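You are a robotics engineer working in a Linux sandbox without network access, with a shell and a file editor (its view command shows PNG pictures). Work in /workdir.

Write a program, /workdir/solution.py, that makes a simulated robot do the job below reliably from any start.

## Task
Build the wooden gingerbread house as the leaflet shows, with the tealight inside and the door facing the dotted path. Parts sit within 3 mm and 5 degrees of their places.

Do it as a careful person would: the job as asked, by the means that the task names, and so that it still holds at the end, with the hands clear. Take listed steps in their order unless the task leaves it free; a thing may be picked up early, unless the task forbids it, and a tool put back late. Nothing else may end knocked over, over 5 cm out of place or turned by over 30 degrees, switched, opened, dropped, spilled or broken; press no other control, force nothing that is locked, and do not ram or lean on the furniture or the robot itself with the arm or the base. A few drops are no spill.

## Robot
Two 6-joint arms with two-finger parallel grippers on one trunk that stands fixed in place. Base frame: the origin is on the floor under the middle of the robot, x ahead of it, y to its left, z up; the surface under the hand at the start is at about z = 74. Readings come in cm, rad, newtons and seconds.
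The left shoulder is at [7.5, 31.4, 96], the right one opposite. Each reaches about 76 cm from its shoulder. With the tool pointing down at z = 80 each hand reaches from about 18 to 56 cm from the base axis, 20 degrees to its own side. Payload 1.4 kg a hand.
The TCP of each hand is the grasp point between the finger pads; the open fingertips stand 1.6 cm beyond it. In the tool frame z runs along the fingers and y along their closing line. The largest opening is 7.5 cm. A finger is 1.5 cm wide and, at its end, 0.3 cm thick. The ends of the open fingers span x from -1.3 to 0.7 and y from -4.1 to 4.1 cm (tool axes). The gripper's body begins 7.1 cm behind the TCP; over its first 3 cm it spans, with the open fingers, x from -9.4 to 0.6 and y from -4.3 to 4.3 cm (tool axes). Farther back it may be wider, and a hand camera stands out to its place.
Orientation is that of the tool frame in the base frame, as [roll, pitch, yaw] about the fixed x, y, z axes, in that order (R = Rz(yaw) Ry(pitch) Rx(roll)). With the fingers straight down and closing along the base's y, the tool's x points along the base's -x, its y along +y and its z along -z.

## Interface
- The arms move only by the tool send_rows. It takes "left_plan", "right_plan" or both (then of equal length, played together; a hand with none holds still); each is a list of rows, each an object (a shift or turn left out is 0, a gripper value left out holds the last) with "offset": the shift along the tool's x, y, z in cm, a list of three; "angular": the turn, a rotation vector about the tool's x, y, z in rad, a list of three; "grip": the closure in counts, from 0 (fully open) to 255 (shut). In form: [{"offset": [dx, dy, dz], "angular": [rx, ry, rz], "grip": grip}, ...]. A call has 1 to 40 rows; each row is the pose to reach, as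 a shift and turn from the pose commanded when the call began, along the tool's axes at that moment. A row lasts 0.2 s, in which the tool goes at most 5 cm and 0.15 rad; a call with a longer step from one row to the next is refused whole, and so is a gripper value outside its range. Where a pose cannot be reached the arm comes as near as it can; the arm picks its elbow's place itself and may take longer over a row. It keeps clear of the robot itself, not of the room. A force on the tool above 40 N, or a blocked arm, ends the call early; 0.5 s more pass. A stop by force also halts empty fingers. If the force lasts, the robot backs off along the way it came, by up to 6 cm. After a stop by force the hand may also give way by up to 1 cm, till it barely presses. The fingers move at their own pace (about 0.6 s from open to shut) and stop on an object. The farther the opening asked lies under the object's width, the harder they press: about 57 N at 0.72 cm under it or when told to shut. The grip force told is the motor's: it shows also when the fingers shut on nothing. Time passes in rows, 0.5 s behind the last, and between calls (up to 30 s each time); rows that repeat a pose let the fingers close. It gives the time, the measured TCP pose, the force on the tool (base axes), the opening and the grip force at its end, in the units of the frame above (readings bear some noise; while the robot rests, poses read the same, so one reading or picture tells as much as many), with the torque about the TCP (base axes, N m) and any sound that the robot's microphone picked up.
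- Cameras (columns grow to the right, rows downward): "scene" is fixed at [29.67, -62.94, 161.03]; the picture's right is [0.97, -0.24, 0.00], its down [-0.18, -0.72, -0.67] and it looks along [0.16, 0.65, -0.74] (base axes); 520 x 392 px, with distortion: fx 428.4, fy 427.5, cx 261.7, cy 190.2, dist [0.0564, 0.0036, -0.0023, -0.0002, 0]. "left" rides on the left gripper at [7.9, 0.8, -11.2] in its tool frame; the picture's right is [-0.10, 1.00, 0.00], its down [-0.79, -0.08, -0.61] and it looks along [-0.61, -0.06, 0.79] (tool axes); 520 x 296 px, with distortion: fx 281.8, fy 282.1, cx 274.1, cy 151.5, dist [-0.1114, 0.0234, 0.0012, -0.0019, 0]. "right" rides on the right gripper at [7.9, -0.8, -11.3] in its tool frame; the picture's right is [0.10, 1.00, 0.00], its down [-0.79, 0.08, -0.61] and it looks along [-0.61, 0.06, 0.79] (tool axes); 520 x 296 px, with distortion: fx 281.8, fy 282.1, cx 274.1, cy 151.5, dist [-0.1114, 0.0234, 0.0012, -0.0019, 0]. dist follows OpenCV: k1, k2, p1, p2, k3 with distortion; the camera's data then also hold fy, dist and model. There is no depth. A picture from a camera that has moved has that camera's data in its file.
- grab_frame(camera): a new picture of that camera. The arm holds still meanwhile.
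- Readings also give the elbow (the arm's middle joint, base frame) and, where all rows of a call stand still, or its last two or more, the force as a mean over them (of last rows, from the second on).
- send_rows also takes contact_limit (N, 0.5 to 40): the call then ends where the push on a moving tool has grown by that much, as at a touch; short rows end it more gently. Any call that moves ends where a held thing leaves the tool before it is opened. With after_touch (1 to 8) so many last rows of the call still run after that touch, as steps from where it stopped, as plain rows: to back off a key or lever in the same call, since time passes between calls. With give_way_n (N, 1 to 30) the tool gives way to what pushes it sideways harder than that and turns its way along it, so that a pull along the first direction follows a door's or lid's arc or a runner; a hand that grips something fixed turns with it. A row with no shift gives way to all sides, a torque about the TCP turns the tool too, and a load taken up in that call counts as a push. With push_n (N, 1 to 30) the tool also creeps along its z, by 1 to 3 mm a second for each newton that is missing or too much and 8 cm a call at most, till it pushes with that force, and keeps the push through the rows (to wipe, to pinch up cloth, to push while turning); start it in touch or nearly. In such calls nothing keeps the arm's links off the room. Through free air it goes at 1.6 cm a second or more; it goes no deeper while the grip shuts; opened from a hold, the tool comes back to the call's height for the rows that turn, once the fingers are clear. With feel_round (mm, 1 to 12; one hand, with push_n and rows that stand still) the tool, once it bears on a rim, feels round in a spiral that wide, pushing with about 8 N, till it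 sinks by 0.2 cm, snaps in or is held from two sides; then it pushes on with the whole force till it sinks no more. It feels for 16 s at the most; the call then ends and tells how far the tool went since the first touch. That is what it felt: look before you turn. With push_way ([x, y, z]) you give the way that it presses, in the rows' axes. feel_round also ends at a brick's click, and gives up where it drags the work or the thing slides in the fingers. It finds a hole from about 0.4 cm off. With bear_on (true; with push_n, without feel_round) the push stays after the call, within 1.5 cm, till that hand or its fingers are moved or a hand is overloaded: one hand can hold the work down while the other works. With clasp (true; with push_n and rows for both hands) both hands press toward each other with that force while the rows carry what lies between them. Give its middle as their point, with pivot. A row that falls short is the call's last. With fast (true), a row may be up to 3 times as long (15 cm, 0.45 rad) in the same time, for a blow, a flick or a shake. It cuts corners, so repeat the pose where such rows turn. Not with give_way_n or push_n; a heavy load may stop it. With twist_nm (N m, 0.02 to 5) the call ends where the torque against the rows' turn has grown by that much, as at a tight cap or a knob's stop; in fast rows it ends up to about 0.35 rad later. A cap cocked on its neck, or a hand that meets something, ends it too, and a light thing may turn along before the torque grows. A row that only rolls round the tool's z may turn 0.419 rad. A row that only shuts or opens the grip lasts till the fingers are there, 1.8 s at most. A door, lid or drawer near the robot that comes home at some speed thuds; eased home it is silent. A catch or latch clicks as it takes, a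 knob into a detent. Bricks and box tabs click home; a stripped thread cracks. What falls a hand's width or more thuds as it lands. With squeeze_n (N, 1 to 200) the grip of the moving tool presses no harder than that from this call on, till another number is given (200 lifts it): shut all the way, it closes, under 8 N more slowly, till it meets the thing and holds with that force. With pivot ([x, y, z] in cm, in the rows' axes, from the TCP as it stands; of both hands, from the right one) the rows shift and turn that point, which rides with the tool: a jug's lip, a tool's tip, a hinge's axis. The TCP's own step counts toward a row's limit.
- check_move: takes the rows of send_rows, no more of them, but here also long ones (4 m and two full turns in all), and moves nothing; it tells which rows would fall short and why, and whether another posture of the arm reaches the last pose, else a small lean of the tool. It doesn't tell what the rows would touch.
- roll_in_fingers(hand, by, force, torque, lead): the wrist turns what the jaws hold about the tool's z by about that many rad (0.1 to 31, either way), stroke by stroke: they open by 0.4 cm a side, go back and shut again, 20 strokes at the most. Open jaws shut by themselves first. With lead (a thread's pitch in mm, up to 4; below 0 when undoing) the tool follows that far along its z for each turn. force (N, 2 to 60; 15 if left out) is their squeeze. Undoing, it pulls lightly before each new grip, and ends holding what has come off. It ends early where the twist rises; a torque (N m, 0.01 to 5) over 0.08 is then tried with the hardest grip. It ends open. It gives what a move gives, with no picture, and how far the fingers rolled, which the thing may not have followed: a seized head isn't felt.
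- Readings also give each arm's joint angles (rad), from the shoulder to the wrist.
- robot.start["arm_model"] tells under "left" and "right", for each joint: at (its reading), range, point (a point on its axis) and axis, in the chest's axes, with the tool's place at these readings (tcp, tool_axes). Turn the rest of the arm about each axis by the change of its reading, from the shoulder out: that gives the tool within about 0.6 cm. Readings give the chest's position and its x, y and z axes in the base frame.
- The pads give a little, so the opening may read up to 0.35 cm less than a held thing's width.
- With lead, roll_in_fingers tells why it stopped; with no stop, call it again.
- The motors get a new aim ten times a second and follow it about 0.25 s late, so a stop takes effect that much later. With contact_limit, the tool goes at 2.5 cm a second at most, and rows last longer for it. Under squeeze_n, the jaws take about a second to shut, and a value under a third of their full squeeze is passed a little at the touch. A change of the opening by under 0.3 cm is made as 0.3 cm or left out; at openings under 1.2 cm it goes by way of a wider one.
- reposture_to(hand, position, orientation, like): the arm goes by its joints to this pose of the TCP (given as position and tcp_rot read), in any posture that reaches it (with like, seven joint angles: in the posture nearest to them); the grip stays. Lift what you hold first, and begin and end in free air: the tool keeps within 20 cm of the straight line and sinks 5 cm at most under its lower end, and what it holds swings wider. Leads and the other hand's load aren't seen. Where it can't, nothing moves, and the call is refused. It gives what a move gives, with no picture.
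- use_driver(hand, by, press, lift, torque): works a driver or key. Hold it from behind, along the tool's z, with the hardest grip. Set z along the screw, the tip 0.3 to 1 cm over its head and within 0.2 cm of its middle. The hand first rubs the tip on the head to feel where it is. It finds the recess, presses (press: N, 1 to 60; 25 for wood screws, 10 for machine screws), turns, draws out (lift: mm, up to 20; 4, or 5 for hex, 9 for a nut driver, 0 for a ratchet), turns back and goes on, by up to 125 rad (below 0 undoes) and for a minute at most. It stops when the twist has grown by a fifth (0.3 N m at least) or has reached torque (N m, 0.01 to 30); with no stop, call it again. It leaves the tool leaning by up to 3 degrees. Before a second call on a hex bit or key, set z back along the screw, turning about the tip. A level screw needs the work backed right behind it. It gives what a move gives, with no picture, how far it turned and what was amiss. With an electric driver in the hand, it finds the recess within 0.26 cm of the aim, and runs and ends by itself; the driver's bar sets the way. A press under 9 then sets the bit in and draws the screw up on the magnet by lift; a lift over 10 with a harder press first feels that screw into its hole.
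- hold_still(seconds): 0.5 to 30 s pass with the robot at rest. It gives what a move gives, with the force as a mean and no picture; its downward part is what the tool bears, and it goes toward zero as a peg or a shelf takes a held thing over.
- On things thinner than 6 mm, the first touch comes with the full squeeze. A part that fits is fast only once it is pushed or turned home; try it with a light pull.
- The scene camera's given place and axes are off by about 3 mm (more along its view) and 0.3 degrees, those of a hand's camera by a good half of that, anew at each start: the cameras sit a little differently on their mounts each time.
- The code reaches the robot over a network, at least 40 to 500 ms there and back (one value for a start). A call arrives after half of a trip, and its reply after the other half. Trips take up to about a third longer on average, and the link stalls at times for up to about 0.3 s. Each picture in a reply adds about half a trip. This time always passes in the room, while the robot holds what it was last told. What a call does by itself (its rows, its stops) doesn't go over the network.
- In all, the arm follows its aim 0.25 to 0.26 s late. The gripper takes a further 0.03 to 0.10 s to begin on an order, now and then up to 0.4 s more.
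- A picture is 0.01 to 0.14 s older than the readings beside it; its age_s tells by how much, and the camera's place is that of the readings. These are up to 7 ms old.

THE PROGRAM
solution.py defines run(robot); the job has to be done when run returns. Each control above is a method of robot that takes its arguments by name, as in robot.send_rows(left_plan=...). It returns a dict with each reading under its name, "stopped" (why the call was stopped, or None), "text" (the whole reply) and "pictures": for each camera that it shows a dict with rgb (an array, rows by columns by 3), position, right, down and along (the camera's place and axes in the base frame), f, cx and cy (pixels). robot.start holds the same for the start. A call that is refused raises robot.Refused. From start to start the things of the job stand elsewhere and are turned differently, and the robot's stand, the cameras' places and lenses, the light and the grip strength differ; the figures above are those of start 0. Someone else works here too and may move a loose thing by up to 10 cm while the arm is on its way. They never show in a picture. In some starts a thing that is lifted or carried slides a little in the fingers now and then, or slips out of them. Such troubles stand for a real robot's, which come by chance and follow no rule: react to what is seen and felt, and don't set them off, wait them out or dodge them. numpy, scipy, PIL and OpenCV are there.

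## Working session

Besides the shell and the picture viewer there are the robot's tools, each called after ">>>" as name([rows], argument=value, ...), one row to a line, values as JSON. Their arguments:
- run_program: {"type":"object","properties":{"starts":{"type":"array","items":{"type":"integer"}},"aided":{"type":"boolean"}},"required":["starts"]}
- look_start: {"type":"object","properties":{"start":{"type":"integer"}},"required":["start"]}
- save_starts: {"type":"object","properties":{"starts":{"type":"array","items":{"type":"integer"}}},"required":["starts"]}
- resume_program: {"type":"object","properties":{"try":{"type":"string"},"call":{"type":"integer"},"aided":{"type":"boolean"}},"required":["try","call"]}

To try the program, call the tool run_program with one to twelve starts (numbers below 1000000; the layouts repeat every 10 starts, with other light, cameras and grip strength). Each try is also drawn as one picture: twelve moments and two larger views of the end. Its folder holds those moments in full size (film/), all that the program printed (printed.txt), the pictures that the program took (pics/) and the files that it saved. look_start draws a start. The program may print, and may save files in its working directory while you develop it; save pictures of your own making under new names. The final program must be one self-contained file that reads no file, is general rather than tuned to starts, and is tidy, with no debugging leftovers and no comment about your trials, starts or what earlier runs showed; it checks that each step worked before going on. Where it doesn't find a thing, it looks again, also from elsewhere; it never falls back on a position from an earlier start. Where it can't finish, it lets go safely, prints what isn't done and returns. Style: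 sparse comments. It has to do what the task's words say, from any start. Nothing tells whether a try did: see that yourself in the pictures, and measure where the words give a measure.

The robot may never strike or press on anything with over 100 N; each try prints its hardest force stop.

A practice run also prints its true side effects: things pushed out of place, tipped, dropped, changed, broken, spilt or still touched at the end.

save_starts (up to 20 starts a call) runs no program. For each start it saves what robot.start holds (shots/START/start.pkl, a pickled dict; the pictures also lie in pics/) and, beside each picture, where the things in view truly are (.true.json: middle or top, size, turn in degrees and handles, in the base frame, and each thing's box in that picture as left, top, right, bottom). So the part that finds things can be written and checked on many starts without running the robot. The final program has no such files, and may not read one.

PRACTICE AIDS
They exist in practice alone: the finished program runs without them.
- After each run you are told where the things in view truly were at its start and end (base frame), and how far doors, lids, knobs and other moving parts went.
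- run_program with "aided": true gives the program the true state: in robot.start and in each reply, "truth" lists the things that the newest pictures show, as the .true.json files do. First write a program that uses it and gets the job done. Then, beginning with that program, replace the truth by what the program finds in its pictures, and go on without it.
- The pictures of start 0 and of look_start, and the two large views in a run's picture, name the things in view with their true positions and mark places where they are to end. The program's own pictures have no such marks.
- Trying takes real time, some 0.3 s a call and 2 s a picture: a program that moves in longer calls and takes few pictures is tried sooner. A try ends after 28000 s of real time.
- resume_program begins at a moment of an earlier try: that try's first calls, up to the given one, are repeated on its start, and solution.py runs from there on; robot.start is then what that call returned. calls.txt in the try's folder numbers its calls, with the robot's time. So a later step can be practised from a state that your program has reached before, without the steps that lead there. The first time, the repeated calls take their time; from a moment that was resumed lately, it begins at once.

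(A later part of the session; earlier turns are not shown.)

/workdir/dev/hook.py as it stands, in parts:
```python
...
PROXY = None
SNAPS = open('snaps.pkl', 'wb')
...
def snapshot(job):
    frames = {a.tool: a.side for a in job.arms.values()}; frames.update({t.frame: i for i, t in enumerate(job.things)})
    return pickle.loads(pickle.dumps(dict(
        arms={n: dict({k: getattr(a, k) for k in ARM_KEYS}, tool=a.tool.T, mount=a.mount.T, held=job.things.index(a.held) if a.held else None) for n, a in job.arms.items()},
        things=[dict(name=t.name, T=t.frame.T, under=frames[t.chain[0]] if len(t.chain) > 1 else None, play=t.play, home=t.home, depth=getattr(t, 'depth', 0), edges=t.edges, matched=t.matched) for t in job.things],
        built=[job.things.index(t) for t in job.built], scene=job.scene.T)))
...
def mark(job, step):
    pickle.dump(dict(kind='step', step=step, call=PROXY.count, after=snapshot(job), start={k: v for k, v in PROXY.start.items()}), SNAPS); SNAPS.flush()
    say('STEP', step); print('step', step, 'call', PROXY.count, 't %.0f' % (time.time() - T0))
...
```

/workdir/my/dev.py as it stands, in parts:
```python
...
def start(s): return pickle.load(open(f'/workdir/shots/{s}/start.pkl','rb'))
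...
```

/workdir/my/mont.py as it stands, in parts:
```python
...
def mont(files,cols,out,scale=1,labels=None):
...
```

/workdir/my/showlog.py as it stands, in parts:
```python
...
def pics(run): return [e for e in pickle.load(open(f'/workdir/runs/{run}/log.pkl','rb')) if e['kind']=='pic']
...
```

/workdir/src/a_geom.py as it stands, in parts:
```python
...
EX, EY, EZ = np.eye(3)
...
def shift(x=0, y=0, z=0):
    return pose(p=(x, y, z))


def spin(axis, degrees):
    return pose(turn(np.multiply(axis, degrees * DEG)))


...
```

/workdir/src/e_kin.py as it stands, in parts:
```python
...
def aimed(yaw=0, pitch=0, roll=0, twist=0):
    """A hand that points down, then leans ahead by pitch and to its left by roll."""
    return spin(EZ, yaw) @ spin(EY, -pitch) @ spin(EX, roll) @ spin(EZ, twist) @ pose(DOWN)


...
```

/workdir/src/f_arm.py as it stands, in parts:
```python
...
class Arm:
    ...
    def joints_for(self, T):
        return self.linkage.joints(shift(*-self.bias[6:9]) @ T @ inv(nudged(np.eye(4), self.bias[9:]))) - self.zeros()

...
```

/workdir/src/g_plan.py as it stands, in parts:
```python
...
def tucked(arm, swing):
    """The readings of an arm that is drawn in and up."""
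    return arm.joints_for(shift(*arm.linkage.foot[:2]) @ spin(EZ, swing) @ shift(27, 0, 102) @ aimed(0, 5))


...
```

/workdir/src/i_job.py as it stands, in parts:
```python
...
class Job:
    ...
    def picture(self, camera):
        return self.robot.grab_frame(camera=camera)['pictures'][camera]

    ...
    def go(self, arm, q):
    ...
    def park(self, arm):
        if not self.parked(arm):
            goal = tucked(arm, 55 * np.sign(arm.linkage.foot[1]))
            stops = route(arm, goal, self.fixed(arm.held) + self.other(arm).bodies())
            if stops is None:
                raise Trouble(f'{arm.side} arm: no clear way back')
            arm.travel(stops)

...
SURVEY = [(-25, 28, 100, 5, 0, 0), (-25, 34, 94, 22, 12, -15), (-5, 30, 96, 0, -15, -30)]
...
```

```bash
cd /workdir && for f in dev/build.py dev/hook.py dev/e1.py dev/e2.py dev/fake.py dev/view.py my/dev.py; do echo "=== $f"; cat $f; done; ls runs shots shots/0 runs/013*; head -c 600 dev/truths.py
```

```text
=== dev/build.py
"""build.py [experiment.py [RUN CALL]]"""
import sys,glob,pickle,base64
src=''.join(open(f).read() for f in sorted(glob.glob('/workdir/src/*.py')))
if len(sys.argv)>1:
    src+=open('/workdir/dev/hook.py').read()+open('/workdir/dev/truths.py').read()+open(sys.argv[1]).read()
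if len(sys.argv)>2:
    recs=[]
    with open(glob.glob(f'/workdir/runs/{sys.argv[2]}*')[0]+'/snaps.pkl','rb') as f:
        try:
            while 1:recs.append(pickle.load(f))
        except EOFError:pass
    start=[r for r in recs if 'start' in r][0]['start'];start.pop('truth',0)
    for p in start['pictures'].values():p['rgb']=p['rgb'].shape
    r=[r for r in recs if r['call']==int(sys.argv[3]) and 'after' in r][-1]
    src+='RESUME=%r\n'%base64.b64encode(pickle.dumps(dict(start=start,after=r['after'],call=r['call'])))
compile(src,'s','exec')
open('/workdir/solution.py','w').write(src)
=== dev/hook.py


# ================================================================ development only
import pickle, time, traceback, os
np.set_printoptions(precision=2, suppress=True, linewidth=200)
LOG = open('log.txt', 'w', buffering=1)
T0 = time.time()
def say(*a): print('%5.0f c%-4d' % (time.time() - T0, PROXY.count if PROXY else 0), *a, file=LOG)
PROXY = None
SNAPS = open('snaps.pkl', 'wb')
class Proxy:
    def __init__(s, robot): s.robot, s.count, s.start, s.Refused, s.truth, s.pics = robot, 0, robot.start, robot.Refused, {}, []
    def __getattr__(s, name):
        def call(**k):
            s.count += 1
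            r = getattr(s.robot, name)(**k)
            if name == 'grab_frame':
                c = k['camera']; s.pics.append((s.count, c, {a: b for a, b in r['pictures'][c].items() if a != 'rgb'})); s.last_truth = r.get('truth')
            elif r.get('stopped') or any('out of reach' in x for x in r): say('STOP', name, r.get('stopped'), [x for x in r if 'out of reach' in x])
            extra = [x for x in r if 'sound' in x or 'heard' in x]
            if extra: say('SOUND', {x: r[x] for x in extra})
            return r
        return call
ARM_KEYS = 'drag sag bias doubt q slack aim width reading'.split()
def snapshot(job):
    frames = {a.tool: a.side for a in job.arms.values()}; frames.update({t.frame: i for i, t in enumerate(job.things)})
    return pickle.loads(pickle.dumps(dict(
        arms={n: dict({k: getattr(a, k) for k in ARM_KEYS}, tool=a.tool.T, mount=a.mount.T, held=job.things.index(a.held) if a.held else None) for n, a in job.arms.items()},
        things=[dict(name=t.name, T=t.frame.T, under=frames[t.chain[0]] if len(t.chain) > 1 else None, play=t.play, home=t.home, depth=getattr(t, 'depth', 0), edges=t.edges, matched=t.matched) for t in job.things],
        built=[job.things.index(t) for t in job.built], scene=job.scene.T)))
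def restore(job, s):
    job.things = [Thing(t['name'], t['T']) for t in s['things']]
    for t, d in zip(job.things, s['things']):
        u = d['under']; t.play, t.home, t.depth = d['play'], d['home'], d['depth']
        if u is not None: t.chain = (job.arms[u].tool if isinstance(u, str) else job.things[u].frame, t.frame)
    for n, d in s['arms'].items():
        a = job.arms[n]
        for k in ARM_KEYS: setattr(a, k, d[k].copy() if hasattr(d[k], 'copy') else d[k])
        a.tool.T, a.mount.T, a.held = d['tool'], d['mount'], None if d['held'] is None else job.things[d['held']]
    job.built, job.scene.T = [job.things[i] for i in s['built']], s['scene']
def six(v): return '[%s]' % ' '.join(['%.2f' % x for x in v[:3]] + ['%.1f' % (x / DEG) for x in v[3:]])
def wrap(cls, name, before=None, after=None):
    old = getattr(cls, name)
    def new(self, *a, **k):
        x = before(self, *a, **k) if before else None
        r = old(self, *a, **k)
        if after: after(self, x, r, *a, **k)
        return r
    setattr(cls, name, new)
def after_study(job, before, r, views, *a, **k):
    pics = PROXY.pics[-len(views):]
    pickle.dump(dict(kind='look', call=PROXY.count, pics=pics, before=before, after=snapshot(job)), SNAPS); SNAPS.flush()
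    say('  look', '+'.join(c for n, c, p in pics), ' '.join('%s:%d/%d' % (t.name[:4] + t.name.split()[-1][0], t.matched, t.edges) for t in job.things if t.edges > 40),
        '|', ' '.join(a.side[0] + six(a.tool.moved()) for a in job.arms.values() if any(c == a.side for n, c, p in pics)), '| base', six(job.base.frame.moved())[:11],
        *['| held' + six(a.held.frame.moved()) for a in job.arms.values() if a.held])
wrap(Job, 'study', lambda job, *a, **k: snapshot(job), after_study)
_within = within
def within(goal, T, tolerance, share=1.):
    r = _within(goal, T, tolerance, share)
    say('    off' if share == 1 else '      (read)', six(offset(goal, T)), 'ok' if r else '')
    return r
wrap(Job, 'pick', lambda job, arm, part, taken, held: say('PICK', arm.side, part.name, part.T[:3, 3], 'tool z', (part.T @ taken)[:3, 2]))
wrap(Job, 'insert', lambda job, arm, part, place, depth: say('INSERT', part.name))
wrap(Job, 'watch', None, lambda job, x, r, arm, *a: say('  watcher', r, (job.other(arm).T @ job.other(arm).mount.T)[:3, 3], (job.other(arm).T @ job.other(arm).mount.T)[:3, 2]))
wrap(Arm, 'jaws', None, lambda arm, x, r, w: say('  jaws', arm.side, w, '->', arm.width, arm.reply[arm.side + '_gripper_force']))
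wrap(Arm, 'travel', None, lambda arm, x, r, stops, **k: say('  travel', arm.side, len(stops), 'to', arm.T[:3, 3], 'qerr', ((arm.q - stops[-1]) * 1000).round().astype(int)))
wrap(Arm, 'slide', lambda arm, goal, **k: offset(goal, arm.T), lambda arm, x, r, goal, **k: say('    slide', six(x), '->', six(offset(goal, arm.T)), 'F', arm.reply[arm.side + '_force']))
def after_seat(job, x, r, name, place):
    for a in job.arms.values():
        if a.held and getattr(job, '_told', None) != PROXY.count and PROXY.pics[-1][0] == PROXY.count: job._told = PROXY.count; say('    part', six(offset(r, a.held.T)))
wrap(Job, 'seat', None, after_seat)
def after_follow(arm, x, r, path, free=True):
    pickle.dump(dict(kind='move', side=arm.side, call=PROXY.count, free=free, q0=x[0], drag=x[1], sag=x[2], slack=x[3], path=np.array(path), q1=arm.q, aim=arm.aim, force=arm.reply[arm.side + '_force'], held=arm.held.name if arm.held else None), SNAPS)
wrap(Arm, 'follow', lambda arm, *a, **k: (arm.q.copy(), arm.drag.copy(), arm.sag.copy(), arm.slack), after_follow)
wrap(Arm, 'find_mount', None, lambda arm, x, r, p: say('  mount', arm.side, six(arm.mount.moved())))
wrap(Job, 'relay', lambda job, *a: say('RELAY'))
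def mark(job, step):
    pickle.dump(dict(kind='step', step=step, call=PROXY.count, after=snapshot(job), start={k: v for k, v in PROXY.start.items()}), SNAPS); SNAPS.flush()
    say('STEP', step); print('step', step, 'call', PROXY.count, 't %.0f' % (time.time() - T0))
def report(job):
    for t in job.built: say('   built', t.name, six(offset(t.home, t.frame.T)))
def true_things(job):
    import glob, json
    NAMES = {'base': 'base', 'holder': 'holder', 'tealight': 'tealight', 'side wall': 'side wall', 'window gable': 'window gable', 'door gable': 'door gable', 'roof panel': 'roof', 'ridge bar': 'ridge', 'chimney': 'chimney', 'fir': 'fir', 'lamp post': 'lamp'}
    rng = np.random.default_rng(0)
    for name, T in TRUTHS[LAYOUT]:
        job.things.append(Thing(name, np.array(T)))
    for t in job.all(*WALLS):
        t.put(job.all('holder')[0].frame, IN_HOLDER); t.home = t.frame.T
def run(robot):
    global PROXY
    PROXY = Proxy(robot)
    try: experiment(PROXY)
    except Exception: say(traceback.format_exc()); print(traceback.format_exc()[-600:])
    print('calls', PROXY.count, 't %.0f' % (time.time() - T0))
def resumed(robot):
    import base64
    d = pickle.loads(base64.b64decode(RESUME)); start = d['start']
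    for p in start['pictures'].values(): p['rgb'] = np.zeros(p['rgb'], np.uint8)
    class Still:
        def reposture_to(s, **k): return start
    still = Still(); still.start = start; robot.start = start
    job = Job(still); job.robot = robot; robot.count = d['call']
    for a in job.arms.values(): a.robot = robot
    restore(job, d['after']); mark(job, -1)
    return job
=== dev/e1.py
LAYOUT=7;NSTEP=12
def experiment(robot):
    job=Job(robot);true_things(job)
    for arm in job.arms.values(): job.park(arm)
    job.look('scene')
    for arm in job.arms.values():
        job.calibrate(arm);say('bias',arm.bias[:6]*1000,arm.bias[6:9]);job.park(arm)
    for k,step in enumerate(STEPS[:NSTEP]):
        mark(job,k);job.build(*step);report(job)
    mark(job,k+1)
=== dev/e2.py
def underside(job,arm):
    w=job.other(arm);part=arm.held
    arm.slide(shift(z=3)@arm.T)
    job.go(w,w.joints_for(shift(-3,-3,15)@w.T))
    cam=w.T@w.mount.T;spot=apply(cam,(0,-1.5,19))
    best=[]
    for mix in (0,.3,.6):
        z=unit(-unit(cam[:3,3]-spot)+mix*EZ);x=unit(np.cross(EY,z))
        for a in range(0,360,15):
            q=arm.joints_for(pose(np.c_[x,np.cross(z,x),z],spot)@spin(EZ,a)@inv(part.frame.T))
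            if arm.ease(q)>.05 and clearances(*arm.balls(q,arm.width),job.fixed(part)+w.bodies()).min()>.8: best.append((mix,-arm.ease(q),tuple(q)))
    say('underside',len(best),min(best)[:2])
    job.go(arm,np.array(min(best)[2]));job.look(w.side)
def feel(job,arm,seat,mm,n):
    way=(arm.T[:3,:3].T@-seat[:3,2]).tolist()
    r=job.robot.send_rows(**{arm.side+'_plan':[{}]*3},push_n=n,feel_round=mm,push_way=way)
    say('FEEL',r['text'].replace('\n',' | ')[:1500]);arm.read(r)
def experiment(robot):
    job=resumed(robot);arm=job.arms['left'];part=arm.held;name,place,depth=STEPS[9]
    seat=lambda h=0:job.seat(name,place)@shift(z=h)
    q0,q1=arm.q,job.arms['right'].q
    underside(job,arm)
    job.go(arm,arm.joints_for(seat(3)@inv(part.frame.T)));job.go(job.arms['right'],q1)
    cams=('left','right');job.look(*cams)
    job.align(arm,part,lambda:seat(1.6),fit_tolerance(name),cams)
    arm.slide(seat(.9)@inv(part.T)@arm.T,pace=.4,free=False);job.look(*cams);seat()
    feel(job,arm,seat(),3,12);job.look(*cams);seat()
    arm.anchor();job.look(*cams);seat()
=== dev/fake.py
"""python dev/fake.py START : runs solution.py on a kinematic stand-in, in /tmp/fake"""
import sys,os,pickle
import numpy as np
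S=int(sys.argv[1]);os.makedirs('/tmp/fake/pics',exist_ok=True);os.chdir('/tmp/fake')
G={};exec(compile(open('/workdir/solution.py').read(),'/workdir/solution.py','exec'),G)
exec(open('/workdir/dev/truths.py').read(),G)
G['LAYOUT']=S%10
globals().update({k:v for k,v in G.items() if not k.startswith('__')})
class Fake:
    class Refused(Exception): pass
    def __init__(s):
        s.start=pickle.load(open(f'/workdir/shots/{S}/start.pkl','rb'));s.r=dict(s.start);s.r.pop('pictures');s.n=0
        s.arms={};rng=np.random.default_rng(S)
        s.things=[Thing(n,np.array(T)) for n,T in TRUTHS[S%10]]
        for h in('left','right'):
            a=Arm.__new__(Arm);a.anchor=lambda:None;Arm.__init__(a,s,h);a.bias[:6]=rng.normal(size=6)*.025;a.bias[6:9]=-(a.T[:3,3]-a.linkage.tool(a.q)[:3,3])+rng.normal(size=3)*.4
            s.arms[h]=a;a.cmd=a.linkage.tool(a.q);a.tool.T=a.T
    def put(s,h,T):
        a=s.arms[h];a.cmd=T;q=a.linkage.joints(T);assert np.isfinite(q).all()
        a.q=q;a.tool.T=a.T;full=np.zeros(7);full[JOINTS]=q;s.r[h+'_joint angles']=full.tolist();s.r[h+'_position']=T[:3,3].tolist();s.r[h+'_tcp_rot']=Rotation.from_matrix(T[:3,:3]).as_euler('xyz').tolist()
    def reposture_to(s,hand,position,orientation,like=None):
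        s.n+=1;s.put(hand,pose(Rotation.from_euler('xyz',orientation).as_matrix(),position));return dict(s.r)
    def send_rows(s,left_plan=None,right_plan=None,**k):
        s.n+=1
        for h,rows in(('left',left_plan),('right',right_plan)):
            if not rows: continue
            a=s.arms[h];assert len(rows)<=40;r=rows[-1];s.put(h,a.cmd@pose(turn(r['angular']),r['offset']))
            if 'grip' in r:
                w=7.5*(1-r['grip']/255)
                if a.held and w>a.width: a.held.put(None,ON_TABLE);a.held=None
                for t in s.things:
                    if t.name in PINCH and w<.3 and norm(apply(t.T,(0,0,PINCH[t.name][0]))-apply(a.T,(0,0,1.35)))<2.2:
                        a.held=t;t.put(a.tool,IN_HAND);w=PINCH[t.name][1]-.1
                a.width=s.r[h+'_width']=w
        return dict(s.r)
    def hold_still(s,seconds): s.n+=1;return dict(s.r)
    def grab_frame(s,camera):
        s.n+=1;p=dict(s.start['pictures'][camera]);T=camera_pose(p) if camera=='scene' else s.arms[camera].T@s.arms[camera].mount.T
        c=draw(Lens.of(p),T,[(b.solids,b.T) for b in s.things+[b for a in s.arms.values() for b in a.bodies()]])[0]
        p['rgb']=np.clip(cv2.resize(cv2.GaussianBlur(c,(0,0),1.3),None,fx=.5,fy=.5,interpolation=cv2.INTER_AREA)+np.random.normal(size=p['rgb'].shape)*3,0,255).astype(np.uint8)
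        cv2.imwrite(f'pics/{s.n:03d}_{camera}.png',p['rgb'][:,:,::-1]);return dict(pictures={camera:p})
f=Fake();G['run'](f)
for t in f.things: print(t.name,np.round((inv(f.things[0].T)@t.T)[:3,3],2))
=== dev/view.py
import sys,os,pickle,glob
os.environ.setdefault('OMP_NUM_THREADS','1')
sys.path.insert(0,'/workdir')
from my.dev import *
_h=open('/workdir/dev/hook.py').read()
exec(_h[_h.index('ARM_KEYS ='):_h.index('def wrap(')])
class Run:
    def __init__(s,name):
        s.dir=glob.glob(f'/workdir/runs/{name}*')[0] if not name.startswith('/') else name;s.recs=[]
        with open(s.dir+'/snaps.pkl','rb') as f:
            try:
                while 1:s.recs.append(pickle.load(f))
            except EOFError:pass
        s.looks={r['call']:r for r in s.recs if r['kind']=='look'}
        s.start=[r for r in s.recs if 'start' in r][0]['start']
        class R:
            start=s.start
            class Refused(Exception):pass
            def reposture_to(x,**k):return s.start
        s.job=Job(R())
    def pic(s,n,c,p):
        if not hasattr(s,'files'):
            fs=sorted((f for f in glob.glob(s.dir+'/pics/*.png') if int(os.path.basename(f).split('_')[0])),key=lambda f:int(os.path.basename(f).split('_')[0]))
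            ns=sorted({x[0] for r in s.recs for x in r.get('pics',[])});s.files=dict(zip(ns,fs))
            if len(ns)!=len(fs):print('pictures',len(ns),len(fs))
        f=s.files[n];assert c in f[-10:]
        return dict(p,rgb=cv2.imread(f)[:,:,::-1])
    def load(s,call,when='after'):
        r=s.looks[call];j=s.job;restore(j,r[when])
        return [View(s.pic(n,c,p),*((j.arms[c].tool,j.arms[c].mount) if c in j.arms else (j.scene,))) for n,c,p in r['pics']]
    def show(s,calls,out='/tmp/v.png',k=2,when='after',dots=False,cols=2,crop=None,refit=False):
        ims=[];lab=[]
        for c in calls:
            vs=s.load(c,'before' if refit else when)
            if refit: s.job.study(vs)
            B=s.job.bodies()
            for v,(n,cam,p) in zip(vs,s.looks[c]['pics']):
                sets=None
                if dots:
                    sets=edge_sets([v],B)
                    for e in sets:e.match(2)
                im=overlay(v,B,k,sets)
                if crop:
                    held=[a.held for a in s.job.arms.values() if a.held]
                    t=held[0] if held else s.job.built[-1]
                    u=(v.pixels(t.corners().mean(0))+.5)*k;u=np.array(im.shape[1::-1])-u
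                    im=cv2.getRectSubPix(im,(crop,crop*3//4),tuple(map(float,u)))
                ims.append(im[::-1,::-1].copy() if cam=='scene' else im);lab.append(f'{n} {cam}')
        mont(ims,cols,out,1,lab)
if __name__=='__main__':
    kw=dict(a.split('=') for a in sys.argv[3:]);Run(sys.argv[1]).show(eval(sys.argv[2]+','),**{k:eval(v) for k,v in kw.items()})
=== my/dev.py
import sys,pickle,json,time,glob
sys.path.insert(0,'/workdir')
for f in sorted(glob.glob('/workdir/src/*.py')): exec(compile(open(f).read(),f,'exec'))
from my.mont import mont
from my.showlog import pics
from my.geo import ortho,grid
from my.plot import panel
np.set_printoptions(precision=2,suppress=True,linewidth=170)
def campose(p): return pose(Rotation.from_matrix(np.array([p['right'],p['down'],p['along']]).T).as_matrix(),p['position'])
def truth(start,name):
    o={}
    for s in (start%10,start%10+10):
      for c in ('scene','left','right'):
        for t in json.load(open(f'/workdir/shots/{s}/pics/000_{c}.true.json'))['things']:
            if name in t['name']: o[tuple(t['centre'])]=t
    return [shift(*t['centre'][:2],t['foot_top_z'][0])@spin(EZ,t['yaw']) for t in o.values()]
def bgr(a): return np.ascontiguousarray(np.clip(a,0,255).astype(np.uint8)[::-1,::-1,::-1])

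def overlay(view,bodies,k=2,sets=None):
    c,d,o=draw(view.lens,view.T,[(b.solids,b.T) for b in bodies])
    im=cv2.resize(view.rgb,None,fx=2,fy=2,interpolation=cv2.INTER_CUBIC)
    if sets is None:
        e=(np.abs(np.diff(c,axis=0,append=0)).sum(2)>60)|(np.abs(np.diff(c,axis=1,append=0)).sum(2)>60)
        im[e]=.35*im[e]+.65*np.array([0,255,255])
    if k!=2: im=cv2.resize(im,None,fx=k/2,fy=k/2,interpolation=cv2.INTER_AREA if k<2 else cv2.INTER_LINEAR)
    im=np.ascontiguousarray(im)
    for E in sets or []:
        if E.view is view:
            for u,w,m in zip(view.pixels(E.points()),E.weight,E.misses()):
                cv2.circle(im,tuple(((u+.5)*k).astype(int).tolist()),1,(0,255,0) if w>.1 and abs(m)<1 else (255,255,0) if w>.1 else (255,0,255),-1)
    return bgr(im)
def start(s): return pickle.load(open(f'/workdir/shots/{s}/start.pkl','rb'))
_tp=pickle.load(open('/workdir/my/toolposes.pkl','rb'));_pc={}
def P_(run):
    if run not in _pc:_pc[run]=pics(run)
    return _pc[run]
def cam_guess(run,i):
    e=P_(run)[i];h=e['h']
    if (run,i) in _tp: return _tp[run,i]['T']@_tp[run,h]
    ds=[gap(np.eye(4),np.eye(4))]
    ds=[gap(inv(P_(run)[k[1]]['T'])@v['T'],np.eye(4)) for k,v in _tp.items() if k[0]==run and not isinstance(k[1],str) and v['h']==h]
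    return e['T']@nudged(np.eye(4),np.median(ds,0))@_tp[run,h]
def mkview(run,i,spread=(.7,.7,.7,1.5,1.5,1.5)): return View(P_(run)[i]['pic'],Frame(cam_guess(run,i),spread))
def orthov(view,T,plane,ur,vr,k,off=0):
    U,V,N={'xz':(0,2,1),'xy':(0,1,2),'yz':(1,2,0)}[plane]
    u=np.arange(ur[0],ur[1],1/k)+.5/k;v=np.arange(vr[1],vr[0],-1/k)-.5/k
    P=T[:3,3]+off*T[:3,N]+u[None,:,None]*T[:3,U]+v[:,None,None]*T[:3,V]
    uv=view.pixels(P).astype(np.float32)
    return grid(cv2.remap(view.rgb,uv[...,0],uv[...,1],cv2.INTER_CUBIC),ur,vr,k)

NAMES={'base':'base','holder':'holder','tealight':'tealight','side wall':'side wall','window gable':'window gable','door gable':'door gable','roof panel':'roof','ridge bar':'ridge','chimney':'chimney','fir':'fir','lamp post':'lamp'}
def truths(s):
    out=[]
    for k,n in NAMES.items():
        Ts=[];[Ts.append(T) for T in truth(s,n) if all(norm(T[:3,3]-U[:3,3])>1 for U in Ts)]
        out+=[(k,T@shift(0,2.75) if k=='base' else T) for T in Ts]
    if not any(k=='holder' for k,T in out): out.insert(1,('holder',[T for k,T in out if k=='window gable'][0]@shift(-5.75,-2.4,-.8)))
    return out
class FakeRobot:
    class Refused(Exception): pass
    def __init__(s,n): s.start=start(n)
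    def reposture_to(s,**k): return s.start
def pr(T):
    z=T[:3,2];return 'lean %2.0f az %4.0f'%(np.arccos(-z[2])/DEG,np.arctan2(z[1],z[0])/DEG)
runs:
002_start1
003_start0
004_start0
005_start1
006_start7
007_start2
007_start7
008_start1
009_start0
010_start0
011_start0
012_start7
013_start7
014_start7

runs/013_start7:
calls.txt
film
film.png
log.txt
pics
printed.txt
snaps.pkl
solution.py

shots:
0
1
10
11
12
13
14
15
16
17
18
19
2
3
4
5
6
7
8
9

shots/0:
pics
start.pkl
TRUTHS={0: [('base', [[0.1045, 0.9945, 0.0, 60.4349], [-0.9945, 0.1045, 0.0, 2.6875], [0.0, 0.0, 1.0, 74.0], [0.0, 0.0, 0.0, 1.0]]), ('holder', [[0.1392, 0.9903, 0.0, 57.4], [-0.9903, 0.1392, 0.0, 31.8], [0.0, 0.0, 1.0, 74.0], [0.0, 0.0, 0.0, 1.0]]), ('tealight', [[-0.342, 0.9397, 0.0, 42.5], [-0.9397, -0.342, 0.0, 11.2], [0.0, 0.0, 1.0, 74.0], [0.0, 0.0, 0.0, 1.0]]), ('side wall', [[0.1392, 0.9903, 0.0, 54.3], [-0.9903, 0.1392, 0.0, 37.2], [0.0, 0.0, 1.0, 74.8], [0.0, 0.0, 0.0, 1.0]]), ('side wall', [[0.1392, 0.9903, 0.0, 55.8], [-0.9903, 0.1392, 0.0, 25.7], [0.0, 0.0, 1.0, 74.8], [0.0, 0.0, 
```

```bash
cd /workdir && export OMP_NUM_THREADS=1 OPENBLAS_NUM_THREADS=1 && cat my/mont.py && python -c "
from my.dev import *
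ims=[];lab=[]
for s in range(12):
    st=start(s);ims.append(st['pictures']['scene']['rgb'][:,:,::-1].copy());lab.append(str(s))
mont(ims,3,'/tmp/v.png',1,lab)
"; ls runs/013_start7/pics | head -20; head -40 runs/013_start7/log.txt
```

```text
import sys,cv2,numpy as np
def mont(files,cols,out,scale=1,labels=None):
    ims=[cv2.imread(f) if isinstance(f,str) else f for f in files]
    ims=[cv2.resize(i,None,fx=scale,fy=scale,interpolation=cv2.INTER_CUBIC) for i in ims]
    h=max(i.shape[0] for i in ims); w=max(i.shape[1] for i in ims)
    rows=(len(ims)+cols-1)//cols
    M=np.zeros((rows*h,cols*w,3),np.uint8)
    for k,i in enumerate(ims):
        r,c=divmod(k,cols); M[r*h:r*h+i.shape[0],c*w:c*w+i.shape[1]]=i
        if labels: cv2.putText(M,str(labels[k]),(c*w+4,r*h+16),0,0.55,(0,255,255),2)
    cv2.imwrite(out,M)
if __name__=='__main__':
    mont(sys.argv[4:],int(sys.argv[2]),sys.argv[1],float(sys.argv[3]),[f.split('/')[-1][:-4] for f in sys.argv[4:]])
000_left.json
000_left.png
000_right.json
000_right.png
000_scene.json
000_scene.png
007_scene.json
007_scene.png
010_left.json
010_left.png
012_left.json
012_left.png
016_left.json
016_left.png
021_right.json
021_right.png
024_right.json
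024_right.png
027_right.json
027_right.png
    2 c3      travel left 1 to [ 21.51  52.04 101.6 ] qerr [ 0 12  4  1  0  0]
    4 c4      travel right 1 to [ 21.64 -52.2  102.22] qerr [-2 -7 -3 -6 -2  3]
    5 c5      look scene baseb:255/271 holdh:97/143 windg:19/44 doorg:37/45 roofp:217/218 roofp:184/190 ridgb:82/82 |  | base [-0.04 0.03
    6 c6      travel left 1 to [31.35 18.06 99.85] qerr [  5   2   4  -4 -11  -9]
    7 c7      mount left [-0.18 0.19 0.07 -0.1 -0.1 -0.1]
    8 c7      look left baseb:276/290 holdh:196/209 tealt:69/71 sidew:129/137 sidew:37/59 doorg:237/242 roofp:88/88 roofp:150/150 firf:44/62 firf:47/70 | l[-0.06 -0.59 -0.13 -1.0 -2.4 0.7] | base [0.04 0.02 
    9 c8      travel left 1 to [36.85 15.57 94.09] qerr [-1  2 -7  5 -4 -1]
   10 c9      mount left [-0.18 0.20 0.06 -0.1 -0.1 -0.1]
   11 c9      look left baseb:274/283 holdh:176/183 tealt:95/95 sidew:111/124 sidew:158/188 windg:198/198 doorg:308/308 roofp:143/143 roofp:153/162 | l[0.30 0.04 0.03 -0.1 0.4 0.2] | base [0.02 0.01 
   12 c10     travel left 1 to [35.96 27.42 96.07] qerr [-6 -5  3 -5  2  0]
   13 c11     mount left [-0.17 0.19 0.06 -0.1 -0.1 -0.1]
   14 c11     look left baseb:242/269 holdh:195/220 tealt:68/68 sidew:145/159 sidew:75/76 windg:102/106 doorg:195/195 roofp:64/64 firf:70/71 firf:39/61 lampp:61/61 | l[0.03 0.38 -0.09 -0.2 -0.5 -0.4] | base [-0.01 -0.0
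   14 c11   bias [ -2.46   8.34  -9.39 -40.36  13.65 -12.72] [-1.42 -0.21  0.21]
   16 c12     travel left 1 to [ 21.46  52.06 102.06] qerr [-1  2 -7  7 -1 -1]
   18 c13     travel right 1 to [ 31.59 -18.25  99.71] qerr [  3  11   0  -4   0 -14]
   19 c14     mount right [-0.04 -0.09 0.56 -0.1 -0.0 -0.0]
   20 c14     look right baseb:283/298 roofp:300/301 roofp:288/297 ridgb:62/62 chimc:51/51 firf:47/61 lampp:50/50 | r[0.10 -0.15 0.18 2.3 -1.3 -2.3] | base [0.03 0.03 
   21 c15     travel right 1 to [ 36.75 -15.61  93.89] qerr [ 0  4 -1  4 -3  2]
   22 c16     mount right [-0.04 -0.11 0.60 -0.1 -0.0 -0.0]
   23 c16     look right baseb:303/308 roofp:292/296 ridgb:155/155 chimc:59/61 firf:52/70 lampp:66/69 | r[0.12 -0.05 -0.01 0.1 0.4 -0.3] | base [0.03 0.02 
   25 c17     travel right 1 to [ 35.93 -27.42  96.05] qerr [-6  2 -4  3  5  7]
   26 c18     mount right [-0.04 -0.12 0.60 -0.1 0.0 -0.0]
   27 c18     look right baseb:271/272 holdh:35/53 roofp:303/304 roofp:301/316 firf:41/51 | r[-0.08 -0.01 -0.04 -0.1 -0.4 0.3] | base [-0.01 -0.0
   27 c18   bias [  6.38 -11.31  10.2  -19.63  36.67 -33.77] [-0.42  0.25 -0.18]
   28 c19     travel right 1 to [ 21.42 -52.08 101.87] qerr [ 0  2  3  0  3 -1]
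   28 c19   STEP 0
   29 c19   PICK right tealight [45.57 14.9  74.  ] tool z [ 0.7   0.1  -0.71]
   29 c20     jaws right 5.35 -> 5.4 0.1
   32 c21     travel right 2 to [39.9  14.17 81.65] qerr [ 3 -8 -3  5 -8 -7]
   33 c22     look right baseb:259/311 holdh:149/192 tealt:118/127 sidew:141/145 sidew:195/195 windg:209/212 firf:134/164 firf:81/82 lampp:68/76 | r[0.63 0.09 -0.03 0.5 0.2 -0.9] | base [0.02 -0.01
   34 c23       slide [0.33 0.18 -3.84 0.0 0.3 -1.0] -> [-0.25 0.02 -0.14 -0.3 0.1 0.1] F [-0.4, 0.2, 0.5]
   34 c23         (read) [-0.25 0.02 -0.14 -0.3 0.1 0.1] 
   35 c24         (read) [-0.18 0.02 -0.13 -0.3 0.2 0.7] 
   35 c25         (read) [-0.16 0.05 -0.08 -0.3 0.2 0.8] 
   37 c27     look right baseb:215/304 holdh:114/190 tealt:96/157 sidew:158/165 sidew:179/179 windg:226/233 firf:221/238 firf:111/119 | r[-0.12 -0.24 0.25 0.5 0.1 -0.1] | base [-0.11 -0.0
   37 c27       off [-0.32 -0.30 0.21 0.2 0.3 0.8] 
   37 c27         (read) [-0.32 -0.30 0.21 0.2 0.3 0.8] 
   38 c28         (read) [-0.06 0.06 -0.01 -0.1 0.3 0.9] ok
   39 c29     look right baseb:206/305 holdh:113/166 tealt:78/151 sidew:141/151 sidew:199/199 windg:238/241 firf:203/232 firf:104/111 | r[0.07 0.10 -0.03 -0.0 0.0 -0.1] | base [0.04 0.04 
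   39 c29       off [0.05 0.24 -0.11 -0.2 0.4 0.8] 
```

View /tmp/v.png

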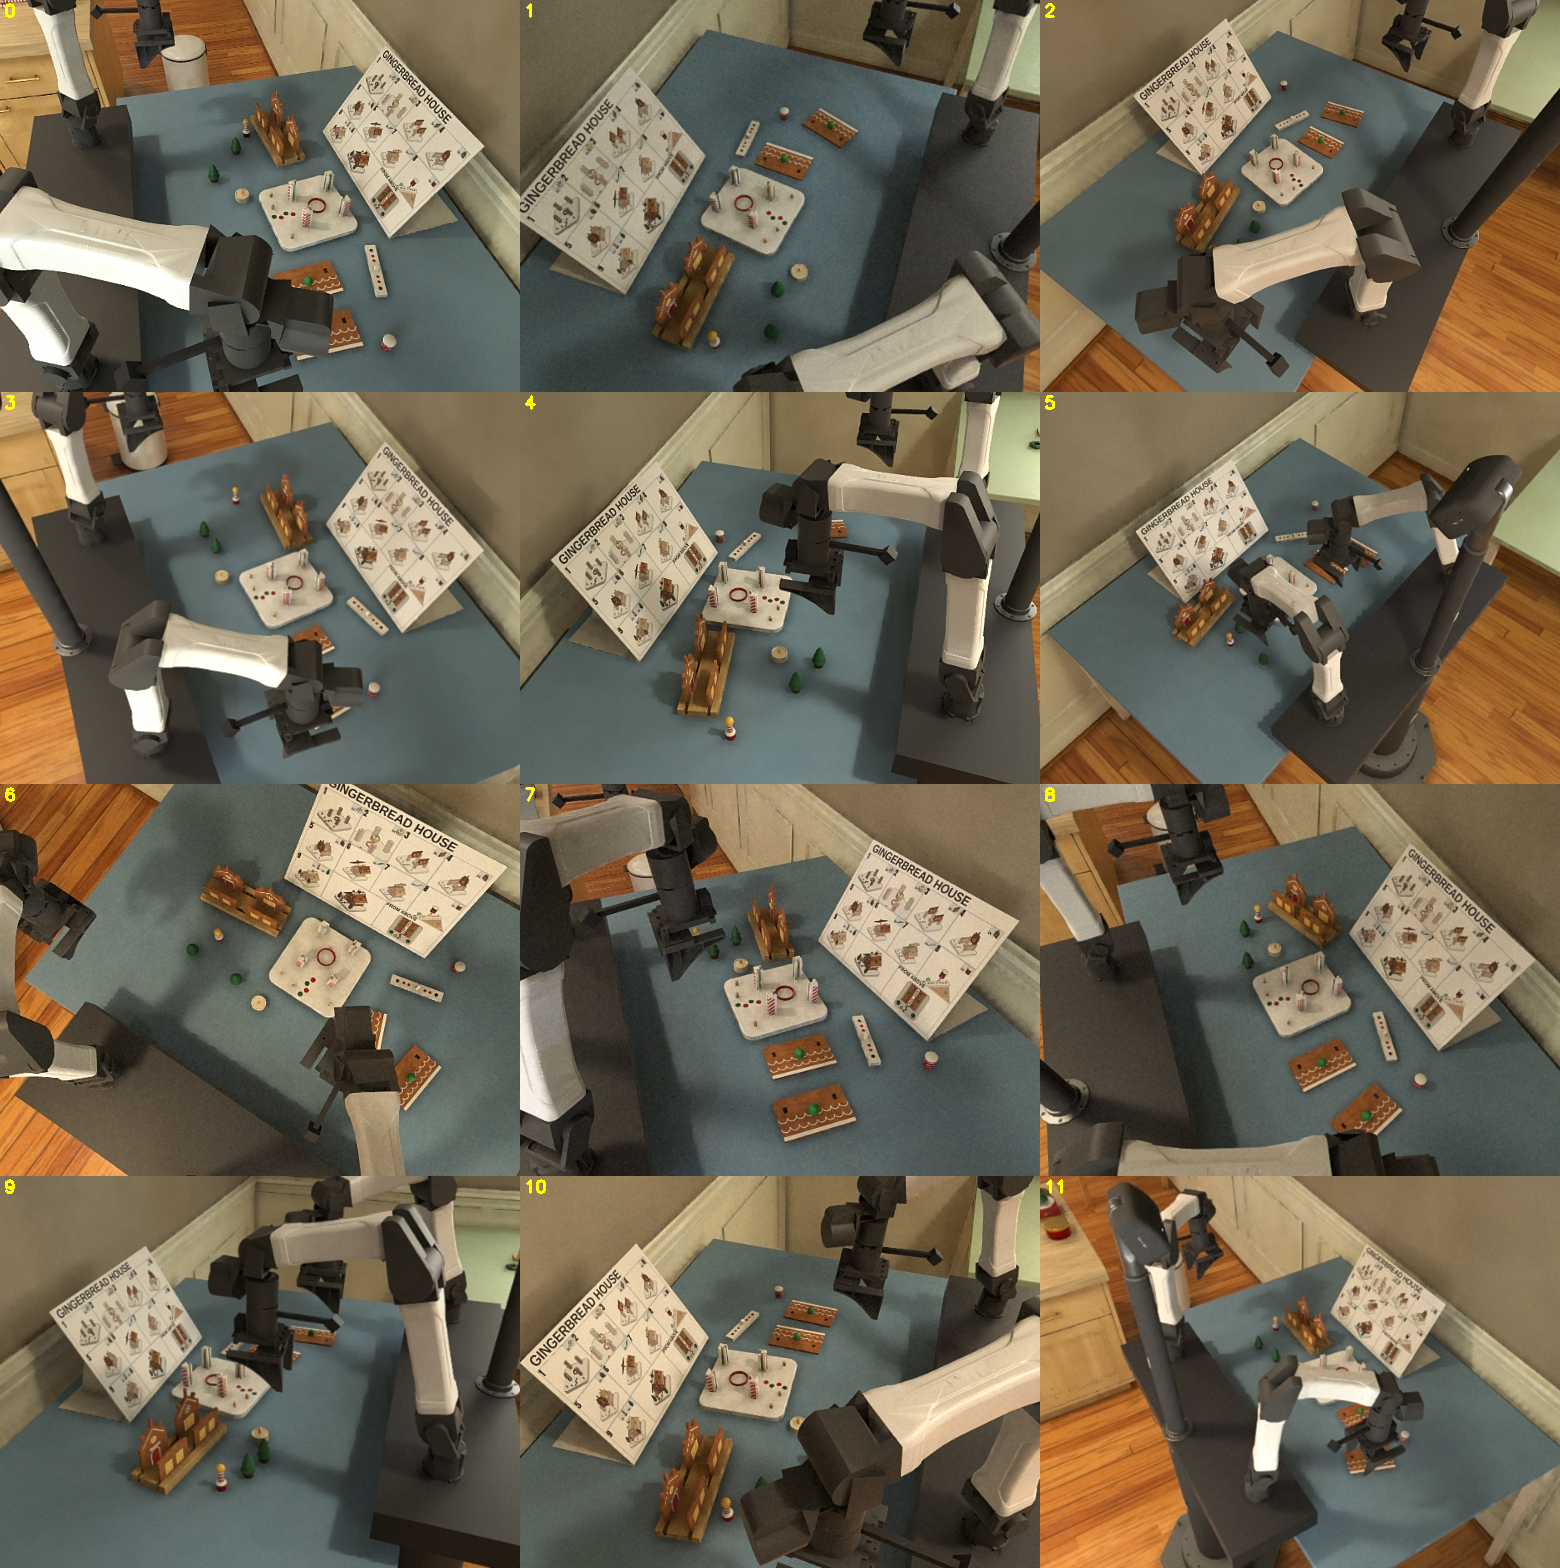

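```bash
cd /workdir && python -c "
import cv2
from my.mont import mont
fs=['010_left','012_left','016_left','021_right','024_right','027_right','007_scene']
ims=[cv2.imread('runs/013_start7/pics/%s.png'%f) for f in fs]
ims=[i[::-1,::-1].copy() for i in ims[:6]]+ims[6:]
mont(ims,3,'/tmp/v.png',1,fs)
"; cat runs/013_start7/printed.txt | head -30; head -30 runs/013_start7/calls.txt
```

```text
step 0 call 19 t 28
step 1 call 70 t 89
step 2 call 111 t 155
step 3 call 158 t 223
step 4 call 203 t 278
step 5 call 246 t 331
step 6 call 284 t 382
step 7 call 372 t 502
step 8 call 410 t 550
step 9 call 464 t 614
Traceback (most recent call last):
  File "solution.py", line 1452, in run
    try: experiment(PROXY)
         ~~~~~~~~~~^^^^^^^
  File "solution.py", line 1464, in experiment
    mark(job,k);job.build(*step);report(job)
                ~~~~~~~~~^^^^^^^
  File "solution.py", line 1346, in build
    cameras = self.insert(arm, part, place, depth)
  File "solution.py", line 1405, in new
    r = old(self, *a, **k)
  File "solution.py", line 1325, in insert
    raise Trouble(f'the {part.name} does not go in')
<run_path>.Trouble: the lamp post does not go in

calls 544 t 736
1 0.9 s reposture_to
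2 2.0 s reposture_to
3 6.6 s send_rows
4 12.5 s send_rows
5 12.9 s grab_frame
6 18.9 s send_rows
7 19.3 s grab_frame
8 23.8 s send_rows
9 24.2 s grab_frame
10 29.3 s send_rows
11 29.7 s grab_frame
12 36.9 s send_rows
13 42.2 s send_rows
14 42.6 s grab_frame
15 47.2 s send_rows
16 47.6 s grab_frame
17 52.8 s send_rows
18 53.2 s grab_frame
19 60.3 s send_rows
20 62.4 s send_rows
21 71.0 s send_rows
22 71.3 s grab_frame
23 75.8 s send_rows
24 78.6 s send_rows
25 81.1 s send_rows
26 83.5 s send_rows
27 83.9 s grab_frame
28 87.2 s send_rows
29 87.5 s grab_frame
30 91.3 s send_rows
```

View /tmp/v.png

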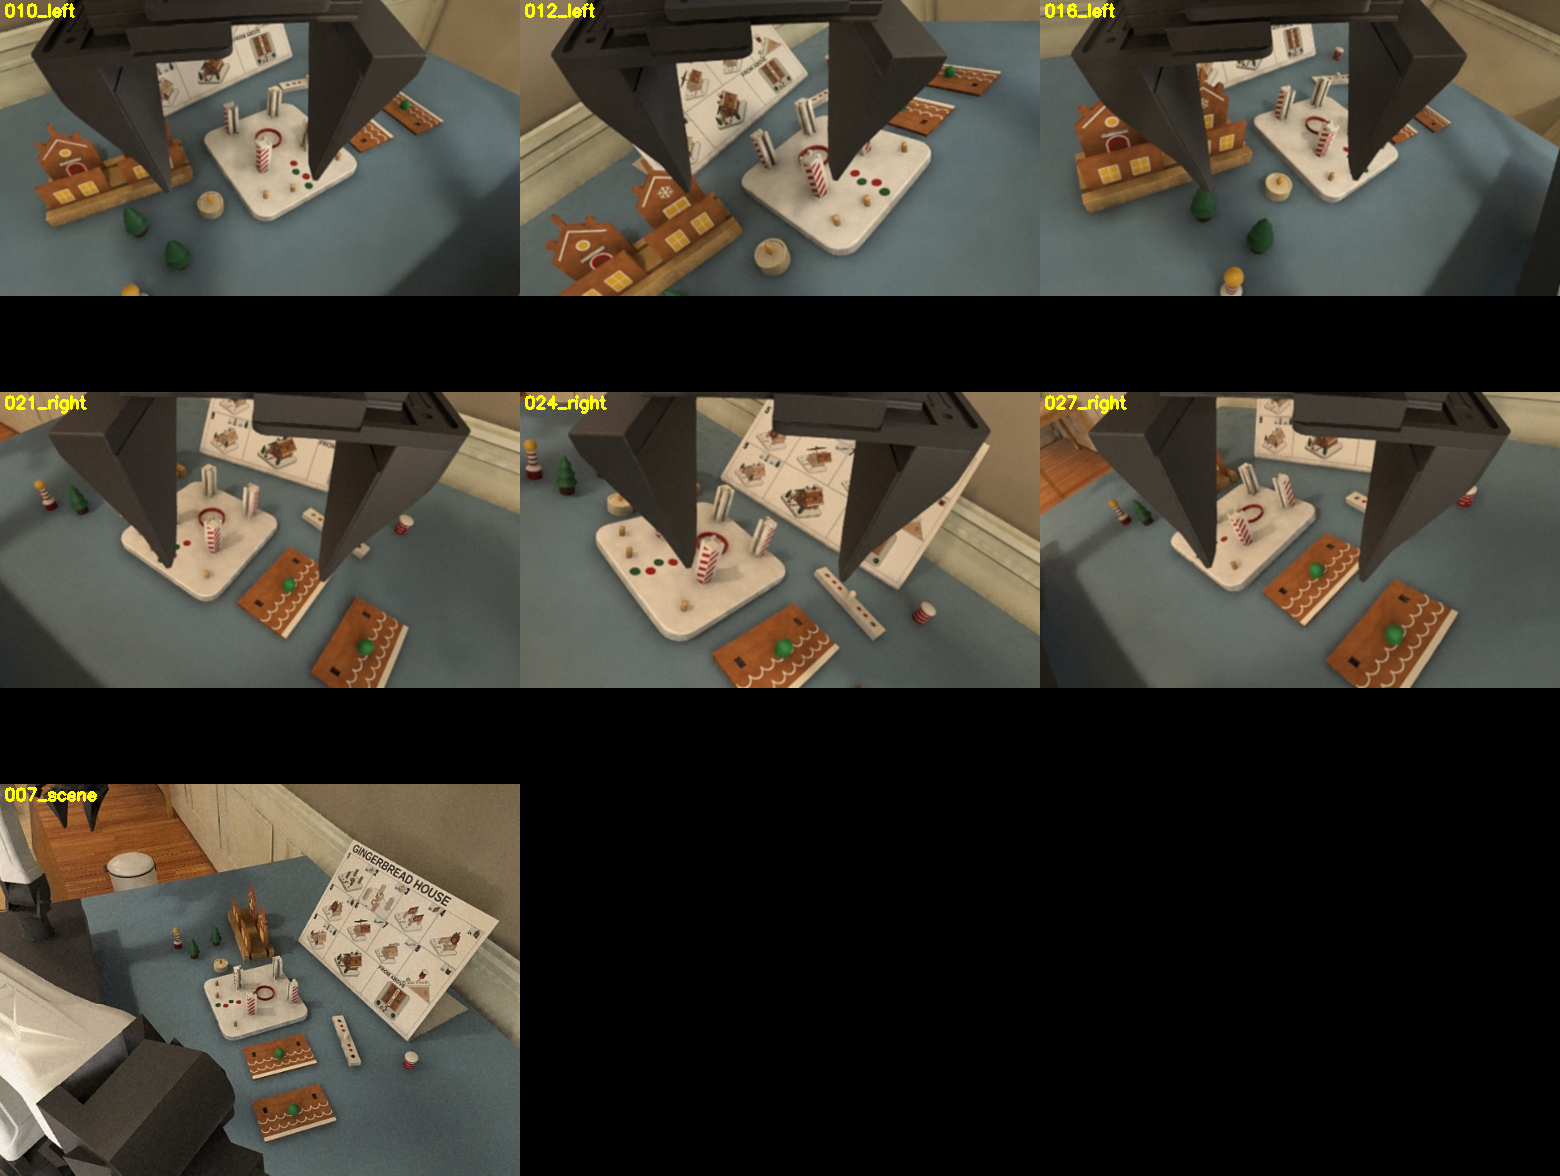

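```bash
cd /workdir && cat > dev/e3.py <<'EOF'
def experiment(robot):
    job=Job(robot);mark(job,0)
    def shot(c):
        job.picture(c);s=snapshot(job)
        pickle.dump(dict(kind='look',call=PROXY.count,pics=PROXY.pics[-1:],before=s,after=s),SNAPS);SNAPS.flush()
    for arm in job.arms.values(): job.go(arm,tucked(arm,70*np.sign(arm.linkage.foot[1])))
    shot('scene')
    for arm in job.arms.values():
        side=np.sign(arm.linkage.foot[1])
        for swing, reach, height, pitch, roll, twist in SURVEY+[(5,36,104,10,0,0),(-20,42,104,10,0,0)]:
            spot = shift(*arm.linkage.foot[:2]) @ spin(EZ, side * swing) @ shift(reach, 0, height)
            job.go(arm, arm.joints_for(spot @ aimed(0, pitch, side * roll, side * twist)));shot(arm.side)
        job.park(arm)
    shot('scene')
EOF
python dev/build.py dev/e3.py
```

```text
(no output)
```

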